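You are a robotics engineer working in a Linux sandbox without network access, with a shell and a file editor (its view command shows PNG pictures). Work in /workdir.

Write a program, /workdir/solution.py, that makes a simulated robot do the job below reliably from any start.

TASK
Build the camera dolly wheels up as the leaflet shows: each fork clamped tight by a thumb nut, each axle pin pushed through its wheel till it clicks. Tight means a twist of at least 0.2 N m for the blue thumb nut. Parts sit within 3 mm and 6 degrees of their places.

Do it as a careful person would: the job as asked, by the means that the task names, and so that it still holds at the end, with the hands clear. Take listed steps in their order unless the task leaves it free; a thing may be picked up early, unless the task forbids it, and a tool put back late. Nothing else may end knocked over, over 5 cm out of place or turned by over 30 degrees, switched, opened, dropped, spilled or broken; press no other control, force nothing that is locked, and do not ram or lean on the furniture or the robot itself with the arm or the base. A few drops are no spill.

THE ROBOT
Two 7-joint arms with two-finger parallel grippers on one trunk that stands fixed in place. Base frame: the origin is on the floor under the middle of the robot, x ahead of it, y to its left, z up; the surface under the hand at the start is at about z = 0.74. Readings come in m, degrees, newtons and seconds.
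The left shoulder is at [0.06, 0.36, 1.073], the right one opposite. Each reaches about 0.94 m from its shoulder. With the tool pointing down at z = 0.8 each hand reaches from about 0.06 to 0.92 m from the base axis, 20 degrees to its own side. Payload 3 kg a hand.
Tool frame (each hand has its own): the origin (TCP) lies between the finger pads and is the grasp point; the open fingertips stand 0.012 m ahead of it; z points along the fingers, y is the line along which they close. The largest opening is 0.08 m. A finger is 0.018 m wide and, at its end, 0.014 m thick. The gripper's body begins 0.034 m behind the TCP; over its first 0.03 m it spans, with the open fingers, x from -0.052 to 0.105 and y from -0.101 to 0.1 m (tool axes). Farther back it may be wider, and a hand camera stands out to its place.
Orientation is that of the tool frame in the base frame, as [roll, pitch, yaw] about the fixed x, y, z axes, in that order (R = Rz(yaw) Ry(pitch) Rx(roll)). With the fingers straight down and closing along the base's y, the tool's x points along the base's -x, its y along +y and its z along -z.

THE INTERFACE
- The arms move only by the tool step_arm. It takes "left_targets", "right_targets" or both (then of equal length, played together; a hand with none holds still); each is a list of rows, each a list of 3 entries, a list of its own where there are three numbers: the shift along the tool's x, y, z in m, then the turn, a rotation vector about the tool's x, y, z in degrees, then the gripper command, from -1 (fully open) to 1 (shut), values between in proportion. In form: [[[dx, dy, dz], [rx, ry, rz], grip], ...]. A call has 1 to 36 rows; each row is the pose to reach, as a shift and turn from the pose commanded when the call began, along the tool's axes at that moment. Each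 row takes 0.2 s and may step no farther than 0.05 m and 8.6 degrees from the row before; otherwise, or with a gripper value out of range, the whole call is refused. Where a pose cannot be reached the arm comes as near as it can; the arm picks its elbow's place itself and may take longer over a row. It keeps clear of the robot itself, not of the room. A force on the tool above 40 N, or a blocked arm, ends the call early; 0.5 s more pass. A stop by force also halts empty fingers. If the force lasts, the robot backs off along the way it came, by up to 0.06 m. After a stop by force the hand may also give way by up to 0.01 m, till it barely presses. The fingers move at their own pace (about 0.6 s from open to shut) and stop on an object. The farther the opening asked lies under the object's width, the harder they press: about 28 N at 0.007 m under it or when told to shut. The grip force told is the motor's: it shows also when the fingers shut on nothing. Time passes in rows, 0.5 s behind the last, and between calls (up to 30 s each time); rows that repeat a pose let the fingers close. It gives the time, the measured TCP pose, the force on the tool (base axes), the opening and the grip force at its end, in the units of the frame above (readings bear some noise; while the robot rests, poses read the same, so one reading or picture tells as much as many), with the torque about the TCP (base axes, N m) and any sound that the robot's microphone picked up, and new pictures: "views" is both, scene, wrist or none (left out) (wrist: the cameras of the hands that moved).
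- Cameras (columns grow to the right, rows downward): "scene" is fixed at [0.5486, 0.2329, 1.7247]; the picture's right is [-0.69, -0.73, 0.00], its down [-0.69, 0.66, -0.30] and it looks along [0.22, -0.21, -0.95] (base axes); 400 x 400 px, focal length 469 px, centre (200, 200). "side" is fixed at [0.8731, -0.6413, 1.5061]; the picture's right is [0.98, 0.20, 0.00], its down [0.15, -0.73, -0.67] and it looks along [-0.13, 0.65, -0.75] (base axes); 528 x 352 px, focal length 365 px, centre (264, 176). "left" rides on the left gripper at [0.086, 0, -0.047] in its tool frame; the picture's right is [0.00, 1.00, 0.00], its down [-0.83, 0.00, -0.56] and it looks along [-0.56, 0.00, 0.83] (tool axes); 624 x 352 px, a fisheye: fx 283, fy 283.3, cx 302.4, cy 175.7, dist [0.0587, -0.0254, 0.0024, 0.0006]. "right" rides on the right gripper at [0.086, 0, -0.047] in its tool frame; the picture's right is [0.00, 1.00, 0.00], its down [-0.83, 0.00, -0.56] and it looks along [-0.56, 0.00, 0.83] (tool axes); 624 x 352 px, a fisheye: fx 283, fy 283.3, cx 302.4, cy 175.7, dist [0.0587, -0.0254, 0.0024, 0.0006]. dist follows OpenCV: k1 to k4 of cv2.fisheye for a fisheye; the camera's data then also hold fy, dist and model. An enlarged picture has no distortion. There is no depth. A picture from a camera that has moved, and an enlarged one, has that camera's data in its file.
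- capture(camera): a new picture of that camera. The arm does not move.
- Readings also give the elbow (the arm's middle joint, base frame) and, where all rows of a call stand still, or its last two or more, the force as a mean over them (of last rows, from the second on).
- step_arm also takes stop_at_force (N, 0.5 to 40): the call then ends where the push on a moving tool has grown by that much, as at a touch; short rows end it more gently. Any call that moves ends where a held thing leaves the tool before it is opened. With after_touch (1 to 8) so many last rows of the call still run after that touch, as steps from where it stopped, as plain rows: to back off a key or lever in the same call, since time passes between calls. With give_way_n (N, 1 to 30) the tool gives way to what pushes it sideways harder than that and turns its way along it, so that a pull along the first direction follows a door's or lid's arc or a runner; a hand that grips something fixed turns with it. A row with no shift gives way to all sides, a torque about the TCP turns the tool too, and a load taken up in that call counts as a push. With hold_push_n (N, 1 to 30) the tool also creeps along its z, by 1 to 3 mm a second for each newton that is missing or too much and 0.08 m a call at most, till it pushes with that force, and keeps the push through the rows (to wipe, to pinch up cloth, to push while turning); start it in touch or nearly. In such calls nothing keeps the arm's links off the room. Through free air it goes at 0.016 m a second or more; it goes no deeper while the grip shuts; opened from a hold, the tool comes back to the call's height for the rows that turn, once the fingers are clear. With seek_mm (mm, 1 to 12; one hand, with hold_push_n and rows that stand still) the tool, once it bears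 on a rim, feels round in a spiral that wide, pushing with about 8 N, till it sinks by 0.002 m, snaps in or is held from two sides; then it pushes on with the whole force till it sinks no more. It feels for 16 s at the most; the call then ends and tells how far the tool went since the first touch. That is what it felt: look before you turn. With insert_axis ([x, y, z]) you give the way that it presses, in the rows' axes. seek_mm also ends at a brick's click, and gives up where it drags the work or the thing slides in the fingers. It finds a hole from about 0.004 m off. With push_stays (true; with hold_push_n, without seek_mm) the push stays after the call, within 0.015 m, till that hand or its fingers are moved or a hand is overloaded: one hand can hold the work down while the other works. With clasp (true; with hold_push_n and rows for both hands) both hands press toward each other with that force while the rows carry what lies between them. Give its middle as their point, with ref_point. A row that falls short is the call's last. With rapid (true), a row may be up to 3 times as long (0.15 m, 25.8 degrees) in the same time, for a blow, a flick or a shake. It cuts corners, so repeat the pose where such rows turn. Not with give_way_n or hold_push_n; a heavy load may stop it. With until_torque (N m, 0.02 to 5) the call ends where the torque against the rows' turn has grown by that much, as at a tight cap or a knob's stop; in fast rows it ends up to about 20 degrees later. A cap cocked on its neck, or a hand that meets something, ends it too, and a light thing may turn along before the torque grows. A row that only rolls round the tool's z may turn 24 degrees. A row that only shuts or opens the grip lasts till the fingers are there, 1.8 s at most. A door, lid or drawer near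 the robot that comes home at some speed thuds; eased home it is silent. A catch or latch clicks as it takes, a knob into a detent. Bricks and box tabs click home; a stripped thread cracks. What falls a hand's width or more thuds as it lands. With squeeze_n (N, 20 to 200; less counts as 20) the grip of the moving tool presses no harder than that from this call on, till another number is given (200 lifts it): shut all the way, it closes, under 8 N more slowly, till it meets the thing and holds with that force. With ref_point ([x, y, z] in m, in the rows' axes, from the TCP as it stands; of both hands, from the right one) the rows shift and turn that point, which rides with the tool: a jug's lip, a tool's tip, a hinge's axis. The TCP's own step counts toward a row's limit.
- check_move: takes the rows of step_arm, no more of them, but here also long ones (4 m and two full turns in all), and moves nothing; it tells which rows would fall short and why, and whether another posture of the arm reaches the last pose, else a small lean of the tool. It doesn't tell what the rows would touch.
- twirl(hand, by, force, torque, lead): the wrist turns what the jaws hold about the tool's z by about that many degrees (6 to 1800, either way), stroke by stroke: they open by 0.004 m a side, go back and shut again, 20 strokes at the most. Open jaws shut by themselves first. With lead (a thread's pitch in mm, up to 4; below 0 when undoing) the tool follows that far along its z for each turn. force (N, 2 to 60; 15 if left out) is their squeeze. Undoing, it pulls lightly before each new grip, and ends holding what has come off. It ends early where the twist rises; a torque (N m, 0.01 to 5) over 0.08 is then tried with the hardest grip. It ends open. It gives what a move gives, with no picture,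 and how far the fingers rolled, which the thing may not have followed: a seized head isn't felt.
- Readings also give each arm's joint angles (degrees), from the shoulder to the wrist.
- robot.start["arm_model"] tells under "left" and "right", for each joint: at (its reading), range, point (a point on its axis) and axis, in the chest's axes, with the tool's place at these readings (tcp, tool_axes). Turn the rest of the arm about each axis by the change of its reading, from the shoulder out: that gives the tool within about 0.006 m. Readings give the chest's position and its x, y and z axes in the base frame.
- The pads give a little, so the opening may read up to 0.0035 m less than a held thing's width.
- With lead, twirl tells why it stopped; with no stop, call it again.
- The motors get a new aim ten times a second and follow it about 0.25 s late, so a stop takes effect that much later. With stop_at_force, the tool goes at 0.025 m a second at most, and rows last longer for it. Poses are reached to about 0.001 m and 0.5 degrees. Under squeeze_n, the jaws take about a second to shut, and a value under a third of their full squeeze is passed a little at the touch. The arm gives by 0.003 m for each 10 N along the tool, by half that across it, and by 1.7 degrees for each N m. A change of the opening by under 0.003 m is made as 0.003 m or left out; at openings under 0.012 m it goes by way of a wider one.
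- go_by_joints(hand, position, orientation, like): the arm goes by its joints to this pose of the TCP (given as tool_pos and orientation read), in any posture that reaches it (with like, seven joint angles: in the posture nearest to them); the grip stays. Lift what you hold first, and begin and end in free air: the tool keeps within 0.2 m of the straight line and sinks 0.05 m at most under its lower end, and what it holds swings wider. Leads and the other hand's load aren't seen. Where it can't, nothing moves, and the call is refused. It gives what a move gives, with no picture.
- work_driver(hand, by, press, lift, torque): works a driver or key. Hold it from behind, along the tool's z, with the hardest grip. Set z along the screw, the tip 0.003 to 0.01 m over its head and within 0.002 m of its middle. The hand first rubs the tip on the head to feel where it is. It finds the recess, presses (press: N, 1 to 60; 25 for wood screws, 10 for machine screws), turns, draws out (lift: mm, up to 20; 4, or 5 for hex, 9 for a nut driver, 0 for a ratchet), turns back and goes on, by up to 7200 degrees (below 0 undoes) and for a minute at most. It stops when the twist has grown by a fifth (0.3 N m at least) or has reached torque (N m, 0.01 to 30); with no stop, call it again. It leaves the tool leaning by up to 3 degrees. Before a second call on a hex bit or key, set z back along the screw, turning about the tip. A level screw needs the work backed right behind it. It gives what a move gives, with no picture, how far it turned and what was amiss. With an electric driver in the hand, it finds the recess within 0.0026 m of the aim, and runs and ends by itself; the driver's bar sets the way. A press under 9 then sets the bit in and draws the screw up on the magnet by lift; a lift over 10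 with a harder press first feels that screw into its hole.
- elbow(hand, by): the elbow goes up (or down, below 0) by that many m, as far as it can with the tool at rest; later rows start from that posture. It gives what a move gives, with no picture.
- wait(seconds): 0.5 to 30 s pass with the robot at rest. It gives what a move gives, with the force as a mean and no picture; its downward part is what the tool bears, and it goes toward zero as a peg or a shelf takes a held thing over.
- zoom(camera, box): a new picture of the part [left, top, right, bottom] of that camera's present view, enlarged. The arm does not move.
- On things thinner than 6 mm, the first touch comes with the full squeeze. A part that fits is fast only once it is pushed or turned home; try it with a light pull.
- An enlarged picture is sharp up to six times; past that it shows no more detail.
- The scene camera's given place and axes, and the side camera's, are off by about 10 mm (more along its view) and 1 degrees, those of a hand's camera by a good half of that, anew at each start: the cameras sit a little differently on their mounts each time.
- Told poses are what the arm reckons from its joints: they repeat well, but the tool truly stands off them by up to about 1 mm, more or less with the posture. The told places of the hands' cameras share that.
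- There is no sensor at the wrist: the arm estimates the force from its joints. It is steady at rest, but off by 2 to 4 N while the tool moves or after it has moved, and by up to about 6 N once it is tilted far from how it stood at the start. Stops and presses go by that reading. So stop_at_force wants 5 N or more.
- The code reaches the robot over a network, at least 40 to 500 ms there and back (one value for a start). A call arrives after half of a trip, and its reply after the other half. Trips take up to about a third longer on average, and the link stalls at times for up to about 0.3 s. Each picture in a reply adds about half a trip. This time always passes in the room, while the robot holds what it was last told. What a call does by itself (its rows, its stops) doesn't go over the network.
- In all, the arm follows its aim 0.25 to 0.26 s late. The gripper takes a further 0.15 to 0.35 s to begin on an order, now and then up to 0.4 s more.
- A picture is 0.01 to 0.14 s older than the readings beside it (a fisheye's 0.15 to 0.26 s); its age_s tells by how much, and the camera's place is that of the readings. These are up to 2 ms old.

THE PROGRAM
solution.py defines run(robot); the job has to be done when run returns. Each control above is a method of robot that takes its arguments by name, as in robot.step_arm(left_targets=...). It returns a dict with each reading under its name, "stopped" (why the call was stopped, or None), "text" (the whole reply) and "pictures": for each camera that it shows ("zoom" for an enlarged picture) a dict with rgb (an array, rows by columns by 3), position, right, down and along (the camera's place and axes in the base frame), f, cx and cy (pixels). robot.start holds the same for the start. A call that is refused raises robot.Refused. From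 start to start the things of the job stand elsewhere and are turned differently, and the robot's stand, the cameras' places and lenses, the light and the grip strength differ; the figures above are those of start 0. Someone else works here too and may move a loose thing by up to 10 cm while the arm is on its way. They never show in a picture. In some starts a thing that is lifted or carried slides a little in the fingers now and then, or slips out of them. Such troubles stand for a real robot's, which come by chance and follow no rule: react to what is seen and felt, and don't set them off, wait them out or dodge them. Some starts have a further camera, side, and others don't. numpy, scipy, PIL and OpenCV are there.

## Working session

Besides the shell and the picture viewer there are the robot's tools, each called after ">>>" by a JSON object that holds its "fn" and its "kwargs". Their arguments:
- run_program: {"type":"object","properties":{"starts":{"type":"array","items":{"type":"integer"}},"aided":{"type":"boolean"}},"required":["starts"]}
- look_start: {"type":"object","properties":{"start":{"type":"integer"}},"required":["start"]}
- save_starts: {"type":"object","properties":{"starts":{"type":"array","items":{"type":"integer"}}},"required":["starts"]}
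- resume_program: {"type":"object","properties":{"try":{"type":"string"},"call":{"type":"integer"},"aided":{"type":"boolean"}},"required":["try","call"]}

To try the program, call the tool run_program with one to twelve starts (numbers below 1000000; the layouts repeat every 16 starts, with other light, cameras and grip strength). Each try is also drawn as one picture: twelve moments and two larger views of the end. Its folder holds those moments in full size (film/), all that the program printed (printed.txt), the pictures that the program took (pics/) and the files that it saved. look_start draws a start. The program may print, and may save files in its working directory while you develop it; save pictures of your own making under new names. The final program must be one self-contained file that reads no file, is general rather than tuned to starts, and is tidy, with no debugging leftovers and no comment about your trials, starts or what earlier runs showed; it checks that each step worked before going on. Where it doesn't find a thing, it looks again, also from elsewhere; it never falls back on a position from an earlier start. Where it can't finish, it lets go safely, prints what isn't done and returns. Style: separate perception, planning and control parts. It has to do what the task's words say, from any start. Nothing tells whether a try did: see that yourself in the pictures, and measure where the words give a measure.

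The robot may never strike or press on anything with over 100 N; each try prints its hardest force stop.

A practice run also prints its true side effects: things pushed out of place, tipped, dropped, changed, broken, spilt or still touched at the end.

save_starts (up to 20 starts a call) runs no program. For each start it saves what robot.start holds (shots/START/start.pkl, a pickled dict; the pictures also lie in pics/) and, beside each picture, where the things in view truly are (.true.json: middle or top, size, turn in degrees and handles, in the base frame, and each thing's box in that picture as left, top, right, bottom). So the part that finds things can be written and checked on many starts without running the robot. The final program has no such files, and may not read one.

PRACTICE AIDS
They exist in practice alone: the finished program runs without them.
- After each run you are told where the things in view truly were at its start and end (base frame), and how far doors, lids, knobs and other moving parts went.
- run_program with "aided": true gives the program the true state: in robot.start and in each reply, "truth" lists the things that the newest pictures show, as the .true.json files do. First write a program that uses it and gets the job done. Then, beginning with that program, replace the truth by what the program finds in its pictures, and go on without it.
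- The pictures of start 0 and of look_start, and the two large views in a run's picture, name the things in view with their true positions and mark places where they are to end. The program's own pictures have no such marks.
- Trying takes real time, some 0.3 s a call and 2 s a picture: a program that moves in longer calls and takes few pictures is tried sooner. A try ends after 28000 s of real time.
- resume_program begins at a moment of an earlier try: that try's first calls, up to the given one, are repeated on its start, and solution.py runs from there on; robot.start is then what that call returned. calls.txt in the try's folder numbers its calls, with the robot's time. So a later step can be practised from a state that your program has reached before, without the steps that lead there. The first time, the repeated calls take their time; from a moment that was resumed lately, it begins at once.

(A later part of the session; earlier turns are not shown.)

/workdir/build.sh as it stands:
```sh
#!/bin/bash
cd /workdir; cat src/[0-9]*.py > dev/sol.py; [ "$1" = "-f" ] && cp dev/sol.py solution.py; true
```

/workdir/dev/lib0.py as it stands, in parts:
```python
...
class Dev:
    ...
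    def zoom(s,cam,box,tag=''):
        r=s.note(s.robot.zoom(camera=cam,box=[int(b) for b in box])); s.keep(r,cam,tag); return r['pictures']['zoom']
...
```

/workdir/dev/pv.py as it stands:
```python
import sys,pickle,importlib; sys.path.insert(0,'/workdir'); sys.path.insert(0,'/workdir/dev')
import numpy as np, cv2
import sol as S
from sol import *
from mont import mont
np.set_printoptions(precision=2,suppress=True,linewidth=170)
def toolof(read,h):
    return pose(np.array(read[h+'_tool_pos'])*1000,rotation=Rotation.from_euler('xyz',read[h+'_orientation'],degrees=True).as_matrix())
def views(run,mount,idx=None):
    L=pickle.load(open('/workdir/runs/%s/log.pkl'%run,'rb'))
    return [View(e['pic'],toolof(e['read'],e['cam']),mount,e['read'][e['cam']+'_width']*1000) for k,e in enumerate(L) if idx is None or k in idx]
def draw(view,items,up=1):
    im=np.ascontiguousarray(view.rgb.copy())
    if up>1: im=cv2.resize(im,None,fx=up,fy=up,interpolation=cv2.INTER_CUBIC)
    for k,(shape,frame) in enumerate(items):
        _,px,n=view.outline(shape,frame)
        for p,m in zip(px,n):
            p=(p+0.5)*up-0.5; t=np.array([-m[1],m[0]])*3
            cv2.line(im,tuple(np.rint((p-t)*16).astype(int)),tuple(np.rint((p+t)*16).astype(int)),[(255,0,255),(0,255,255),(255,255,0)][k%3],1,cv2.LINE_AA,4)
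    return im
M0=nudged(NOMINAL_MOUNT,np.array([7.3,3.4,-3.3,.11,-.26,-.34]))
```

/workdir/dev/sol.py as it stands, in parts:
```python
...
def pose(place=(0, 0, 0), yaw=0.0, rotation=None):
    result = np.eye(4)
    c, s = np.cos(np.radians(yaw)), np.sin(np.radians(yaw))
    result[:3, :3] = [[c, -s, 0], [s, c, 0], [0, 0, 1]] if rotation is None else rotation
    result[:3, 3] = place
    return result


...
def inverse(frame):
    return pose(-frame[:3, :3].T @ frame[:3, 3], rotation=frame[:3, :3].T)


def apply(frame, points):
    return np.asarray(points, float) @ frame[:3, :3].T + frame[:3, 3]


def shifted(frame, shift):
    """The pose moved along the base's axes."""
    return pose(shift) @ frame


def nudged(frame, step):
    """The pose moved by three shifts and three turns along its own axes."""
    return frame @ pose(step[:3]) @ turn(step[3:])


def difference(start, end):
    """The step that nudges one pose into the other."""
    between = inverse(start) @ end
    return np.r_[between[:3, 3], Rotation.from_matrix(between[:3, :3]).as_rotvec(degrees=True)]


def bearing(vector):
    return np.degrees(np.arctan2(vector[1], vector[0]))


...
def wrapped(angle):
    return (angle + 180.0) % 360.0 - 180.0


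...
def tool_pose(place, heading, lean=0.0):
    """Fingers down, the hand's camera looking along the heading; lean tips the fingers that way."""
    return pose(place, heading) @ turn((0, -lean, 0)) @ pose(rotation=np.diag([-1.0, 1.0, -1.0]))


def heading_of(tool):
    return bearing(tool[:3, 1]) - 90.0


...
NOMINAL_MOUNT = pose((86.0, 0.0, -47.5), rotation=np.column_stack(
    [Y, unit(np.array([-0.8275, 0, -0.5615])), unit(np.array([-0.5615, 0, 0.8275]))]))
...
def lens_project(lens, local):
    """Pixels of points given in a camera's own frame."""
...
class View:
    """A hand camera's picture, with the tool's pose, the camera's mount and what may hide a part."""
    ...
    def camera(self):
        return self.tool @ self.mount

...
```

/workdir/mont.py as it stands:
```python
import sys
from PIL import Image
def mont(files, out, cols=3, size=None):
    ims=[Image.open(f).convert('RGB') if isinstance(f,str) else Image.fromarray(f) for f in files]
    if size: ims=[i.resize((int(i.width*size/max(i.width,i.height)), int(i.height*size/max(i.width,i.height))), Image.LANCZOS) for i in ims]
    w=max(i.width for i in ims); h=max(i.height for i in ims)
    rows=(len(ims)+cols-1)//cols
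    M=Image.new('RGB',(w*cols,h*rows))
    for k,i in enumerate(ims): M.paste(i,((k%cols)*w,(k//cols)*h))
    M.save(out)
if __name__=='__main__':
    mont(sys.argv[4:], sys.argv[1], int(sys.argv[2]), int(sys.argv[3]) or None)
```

View /workdir/m1.png

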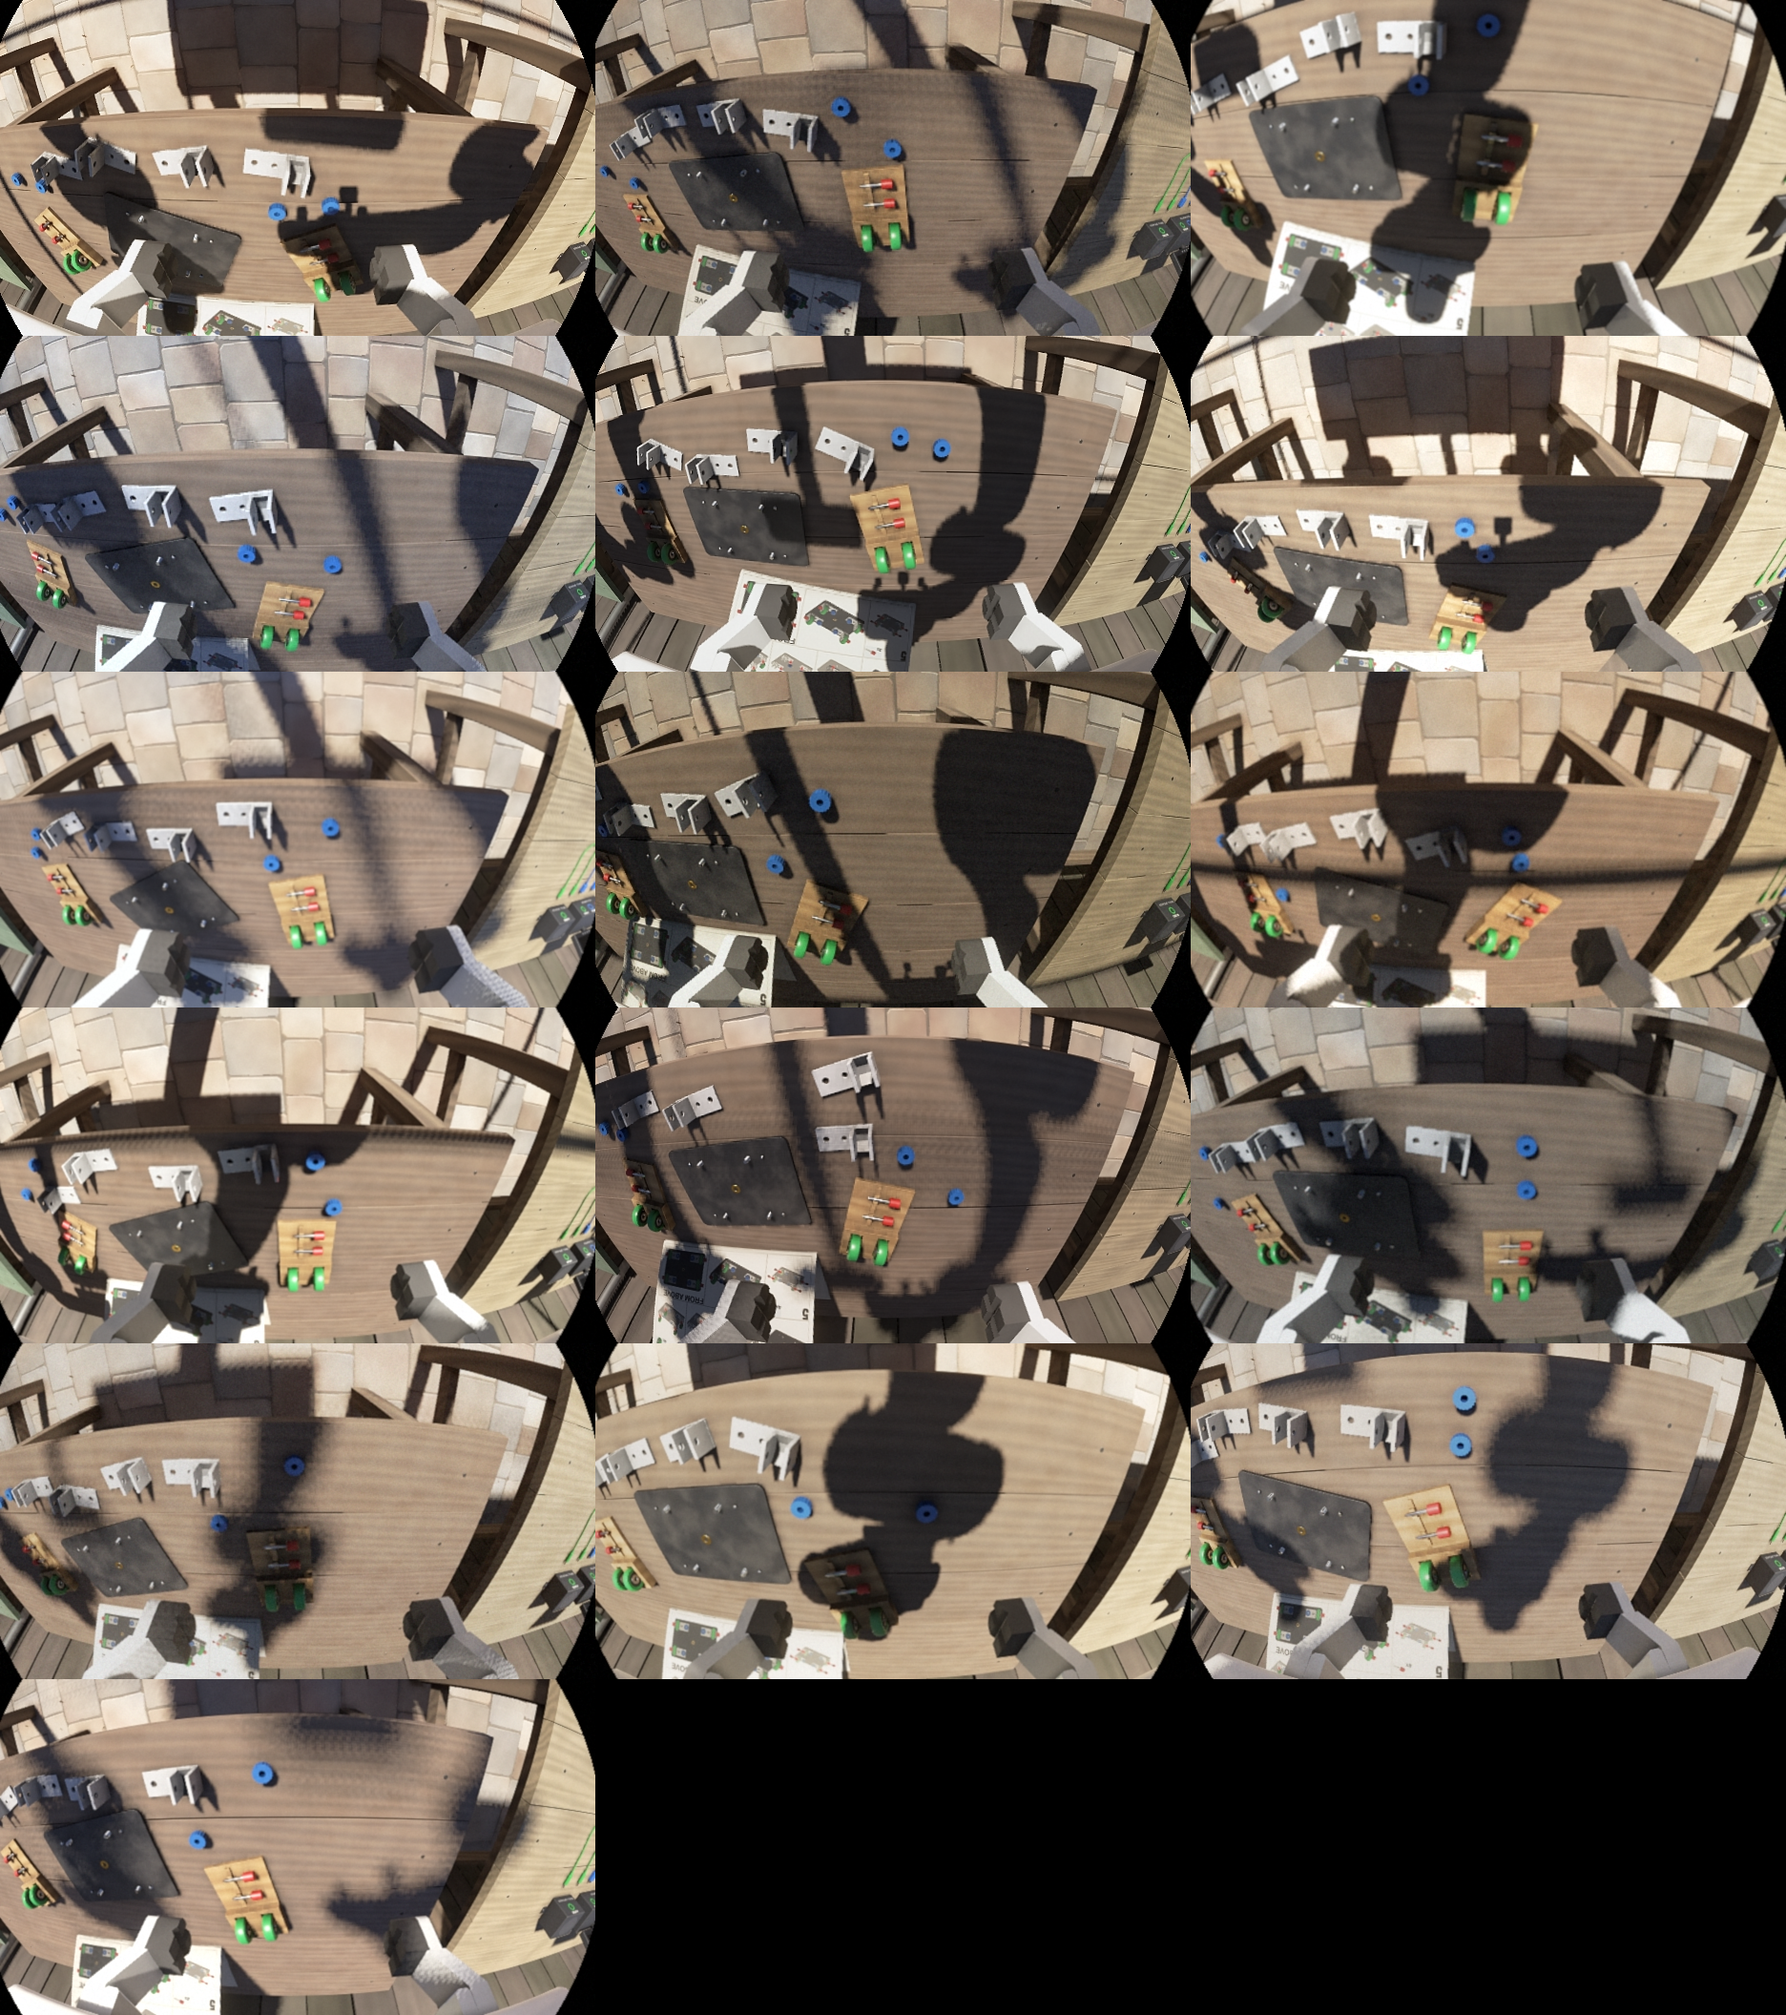

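View /workdir/m2.png

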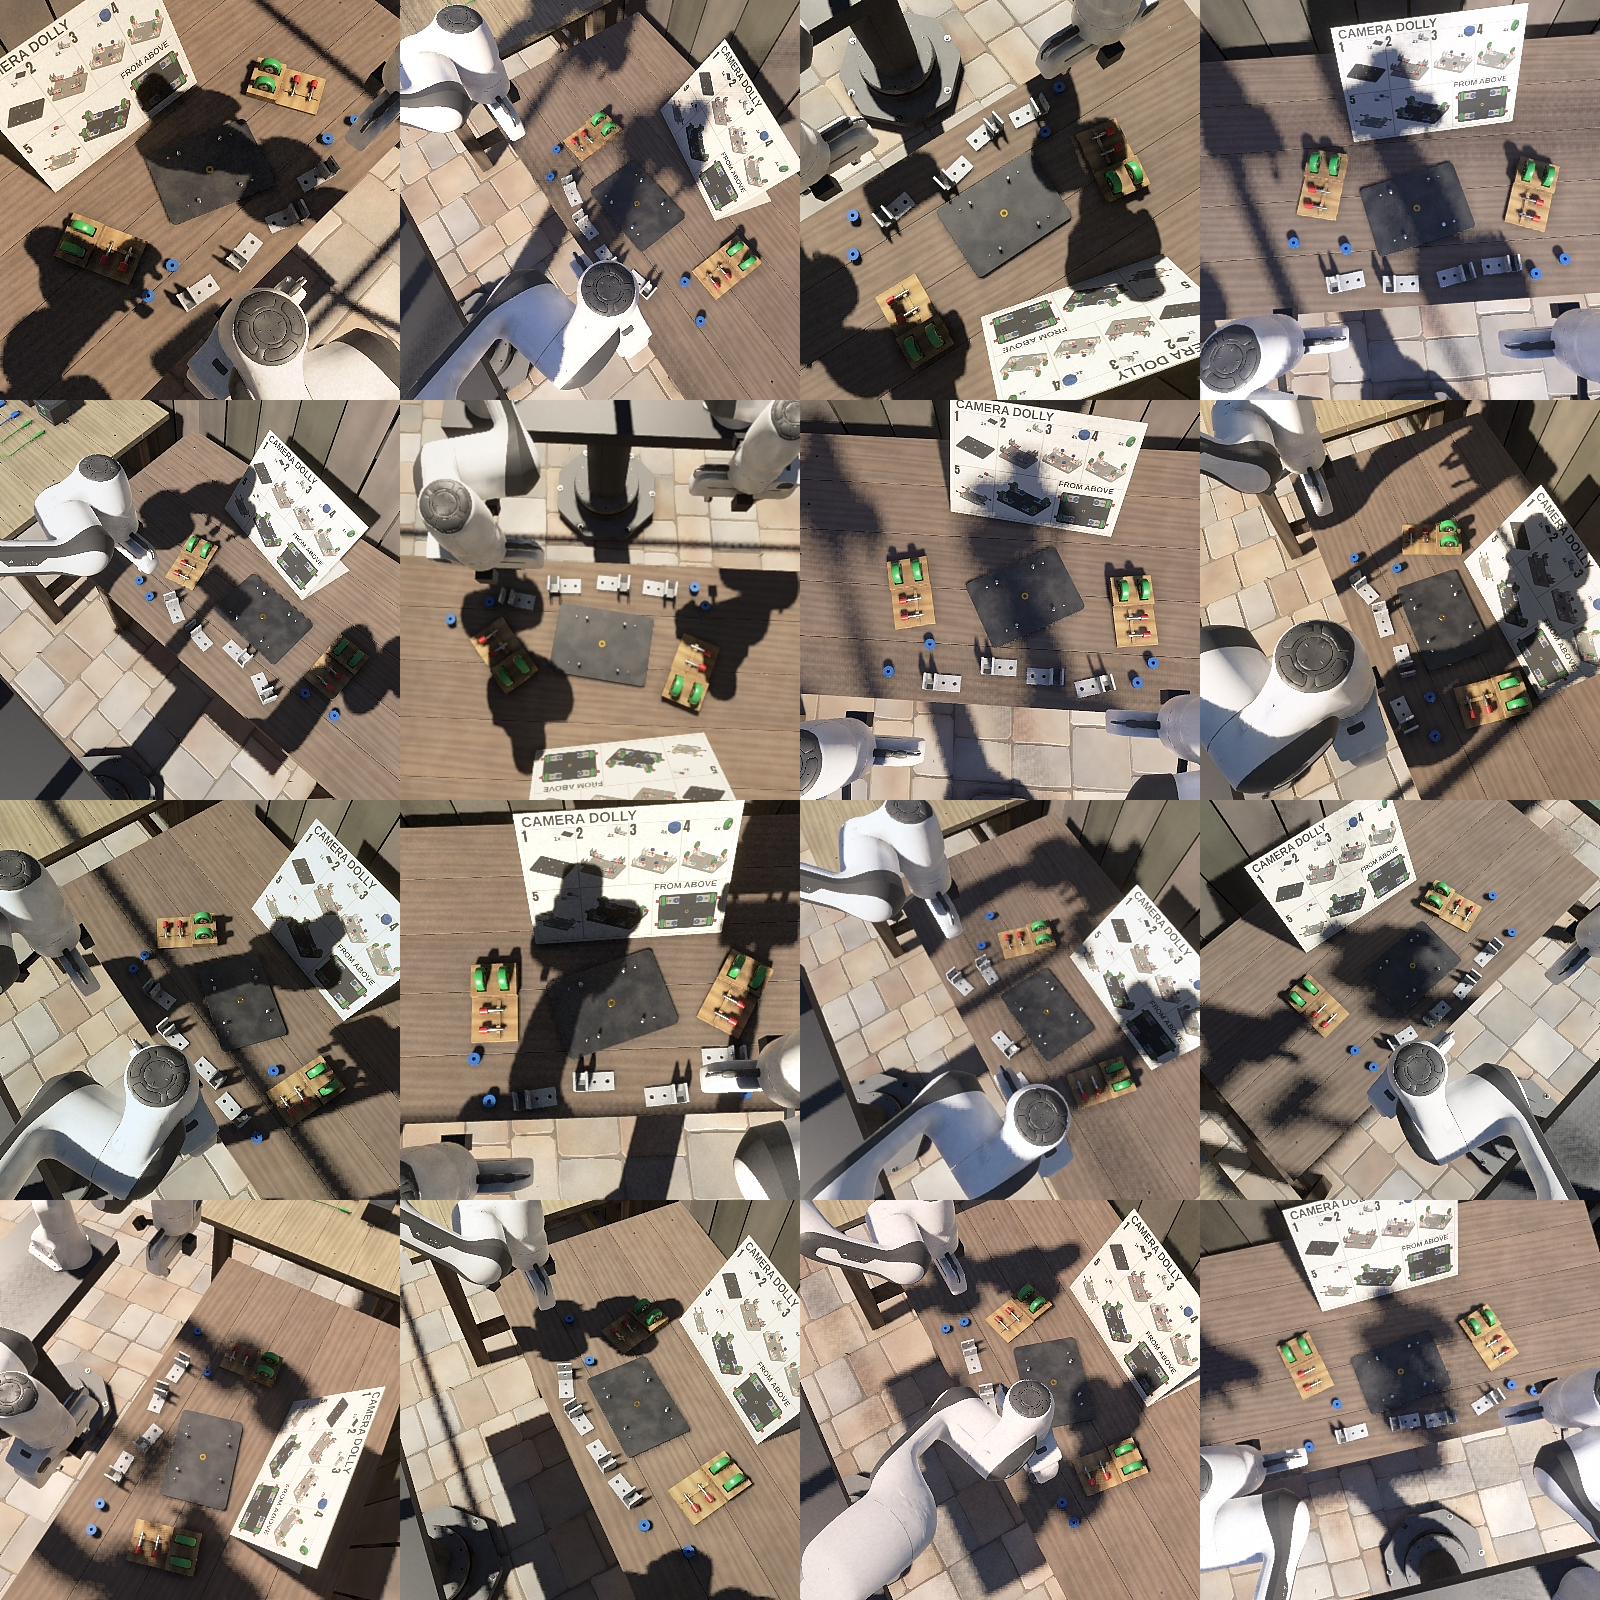

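```bash
cd /workdir
cat > src/40_control.py <<'EOF'
# ----------------------------------------------------------------------------------------------
# Control
# ----------------------------------------------------------------------------------------------

CRUISE_Z = 850.0
FULL_OPENING = 80.0


class Mishap(Exception):
    """A step went wrong in a way that a fresh look and another go may mend."""


class Arm:
    """One arm with its gripper and its camera."""

    def __init__(self, robot, side):
        self.robot, self.side = robot, side
        self.reach = Reach(1 if side == "left" else -1)
        self.lens = robot.start["pictures"][side]
        self.mount = NOMINAL_MOUNT
        self.grip = -1.0
        self._read(robot.start)

    def _read(self, reply):
        rotation = Rotation.from_euler("xyz", reply[self.side + "_orientation"], degrees=True).as_matrix()
        self.tool = pose(1000 * np.array(reply[self.side + "_tool_pos"]), rotation=rotation)
        self.width = 1000 * reply[self.side + "_width"]
        self.force = np.array(reply[self.side + "_force"])
        self.wrist = reply[self.side + "_joint angles"][6]
        self.stopped, self.text = reply.get("stopped"), reply.get("text", "")

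    def play(self, steps, **options):
        """Runs one call of steps, each from the pose commanded now; true if nothing stopped it."""
        rows = [[(np.array(step[:3]) / 1000).tolist(), np.array(step[3:], float).tolist(), self.grip] for step in steps]
        self._read(self.robot.step_arm(**{self.side + "_targets": rows}, views="none", **options))
        return not self.stopped

    def follow(self, poses, **options):
        """Runs through poses and comes to rest at the last; true if nothing stopped it."""
        poses, start = list(poses) + [poses[-1]], self.tool
        for first in range(0, len(poses), 20):
            batch = poses[first:first + 20]
            if not self.play([difference(start, frame) for frame in batch], **options):
                return False
            start = batch[-1]
        return True

    def move(self, *targets, stride=35.0):
        """Straight lines through free air."""
        if not self.follow(self.reach.path([self.tool, *targets], stride)):
            raise Mishap(f"the {self.side} arm was stopped: {self.stopped}")

    def travel(self, target, height=CRUISE_Z):
        """Up to a clear height, across, and down to the target."""
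        corners = [shifted(end, max(0.0, height - end[2, 3]) * Z) for end in (self.tool, target)]
        self.move(*corners, target)

    def feel(self, target, force):
        """Slowly along a line till the target or a touch; how far short of the target it ended."""
        self.follow(self.reach.path([self.tool, target], 4.0), stop_at_force=force)
        return np.linalg.norm(target[:3, 3] - self.tool[:3, 3])

    def lift(self, height):
        self.move(shifted(self.tool, height * Z), stride=15.0)

    def jaws(self, opening):
        self.grip = float(np.clip(1 - 2 * opening / FULL_OPENING, -1, 1))
        self.play([np.zeros(6)] * 2)

    def aimed(self, point, distance, heading, lean=0.0):
        """The tool pose from which the camera looks straight at a point."""
        tool = tool_pose((0, 0, 0), heading, lean)
        return shifted(tool, point - apply(tool @ self.mount, distance * Z))

    def look(self, point, radius):
        """An enlarged view of what lies within a radius of a point."""
        local = apply(inverse(self.tool @ self.mount), point)
        size = np.array(self.lens["rgb"].shape[1::-1])
        half = int(np.clip(self.lens["f"] * np.arctan2(radius, np.linalg.norm(local)), 50, size[1] // 2 - 1))
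        middle = np.clip(lens_project(self.lens, local).astype(int), half, size - half)
        reply = self.robot.zoom(camera=self.side, box=np.r_[middle - half, middle + half].tolist())
        return View(reply["pictures"]["zoom"], self.tool, self.mount, self.width)


EOF
cat > src/30_planning.py <<'EOF'
# ----------------------------------------------------------------------------------------------
# Planning
# ----------------------------------------------------------------------------------------------

SHOULDER = (60.0, 360.0, 1073.0)
WRIST_BACK = 207.0
WRIST_ASIDE = 88.0
ARM_SPAN = 703.0
ROLL_MIDDLE = -45.0
ROLL_SPAN = 150.0


class Reach:
    """Which tool poses an arm can take, and lines between them that keep its wrist in range."""

    def __init__(self, sign):
        self.sign = sign
        self.shoulder = np.array(SHOULDER) * (1, sign, 1)

    def excess(self, tool):
        """By how much a pose lies too far out; negative if it is within reach."""
        offset = apply(tool, -WRIST_BACK * Z) - self.shoulder
        along = offset @ tool[:3, 2]
        return np.hypot(along, np.linalg.norm(offset - along * tool[:3, 2]) - WRIST_ASIDE) - ARM_SPAN

    def middle_heading(self, tool):
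        return bearing(tool[:3, 3] - self.shoulder) + self.sign * ROLL_MIDDLE

    def roll(self, tool):
        """The wrist's roll from the middle of its range, counted like a heading."""
        return wrapped(heading_of(tool) - self.middle_heading(tool))

    def allows(self, *tools):
        return all(self.excess(tool) <= 0 and abs(self.roll(tool)) <= ROLL_SPAN for tool in tools)

    def path(self, corners, stride):
        """Poses along straight lines through the corners, in steps that the robot takes."""
        poses = []
        for start, end in zip(corners[:-1], corners[1:]):
            first, last = (self.middle_heading(tool) + self.roll(tool) for tool in (start, end))
            tilt_from, tilt_to = inverse(pose(start[:3, 3], first)) @ start, inverse(pose(end[:3, 3], last)) @ end
            tilt, shift = difference(tilt_from, tilt_to), end[:3, 3] - start[:3, 3]
            count = max(np.linalg.norm(shift) / stride, np.hypot(last - first, 1.1 * np.linalg.norm(tilt)) / 8)
            count = int(np.ceil(count - 1e-6))
            for share in np.arange(1, count + 1) / max(count, 1):
                frame = pose(start[:3, 3] + share * shift, first + share * (last - first))
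                poses.append(frame @ nudged(tilt_from, share * tilt))
        return poses or [corners[-1]]


EOF
./build.sh
cat > dev/rec.py <<'EOF'
"""Wraps the robot: records every call and reply (for offline replay)."""
import pickle, numpy as np
class Rec:
    def __init__(s, robot):
        s._r=robot; s.start=robot.start; s.Refused=robot.Refused; s.log=[]; s.last=dict(robot.start); s.n=0
    def __getattr__(s,name):
        f=getattr(s._r,name)
        def call(**kw):
            r=f(**kw); s.n+=1
            s.last={**s.last,**{k:v for k,v in r.items()}}
            return r
        return call
EOF
cat > solution.py <<'EOF'
import sys; sys.path.insert(0,'/workdir/dev')
from sol import *
import pickle
def run(robot):
    L=[]
    arms=[Arm(robot,'left'),Arm(robot,'right')]
    for a in arms: a.travel(tool_pose((520,a.reach.sign*400,960),0),950)
    for a,ys in zip(arms,((270,40),(-330,-100))):
        for y in ys:
            P=np.array([745.,y,740]); T=a.aimed(P,340,0,-14); print(a.reach.excess(T),T[:3,3]); a.travel(T); print(difference(T,a.tool))
            v=a.look(P,200); L.append(dict(pic=v.lens,tool=a.tool,side=a.side,width=a.width))
        a.travel(tool_pose((520,a.reach.sign*400,960),0),950)
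    pickle.dump(dict(L=L,truth=robot.start['truth']),open('survey.pkl','wb'))
EOF
```

```text
(no output)
```

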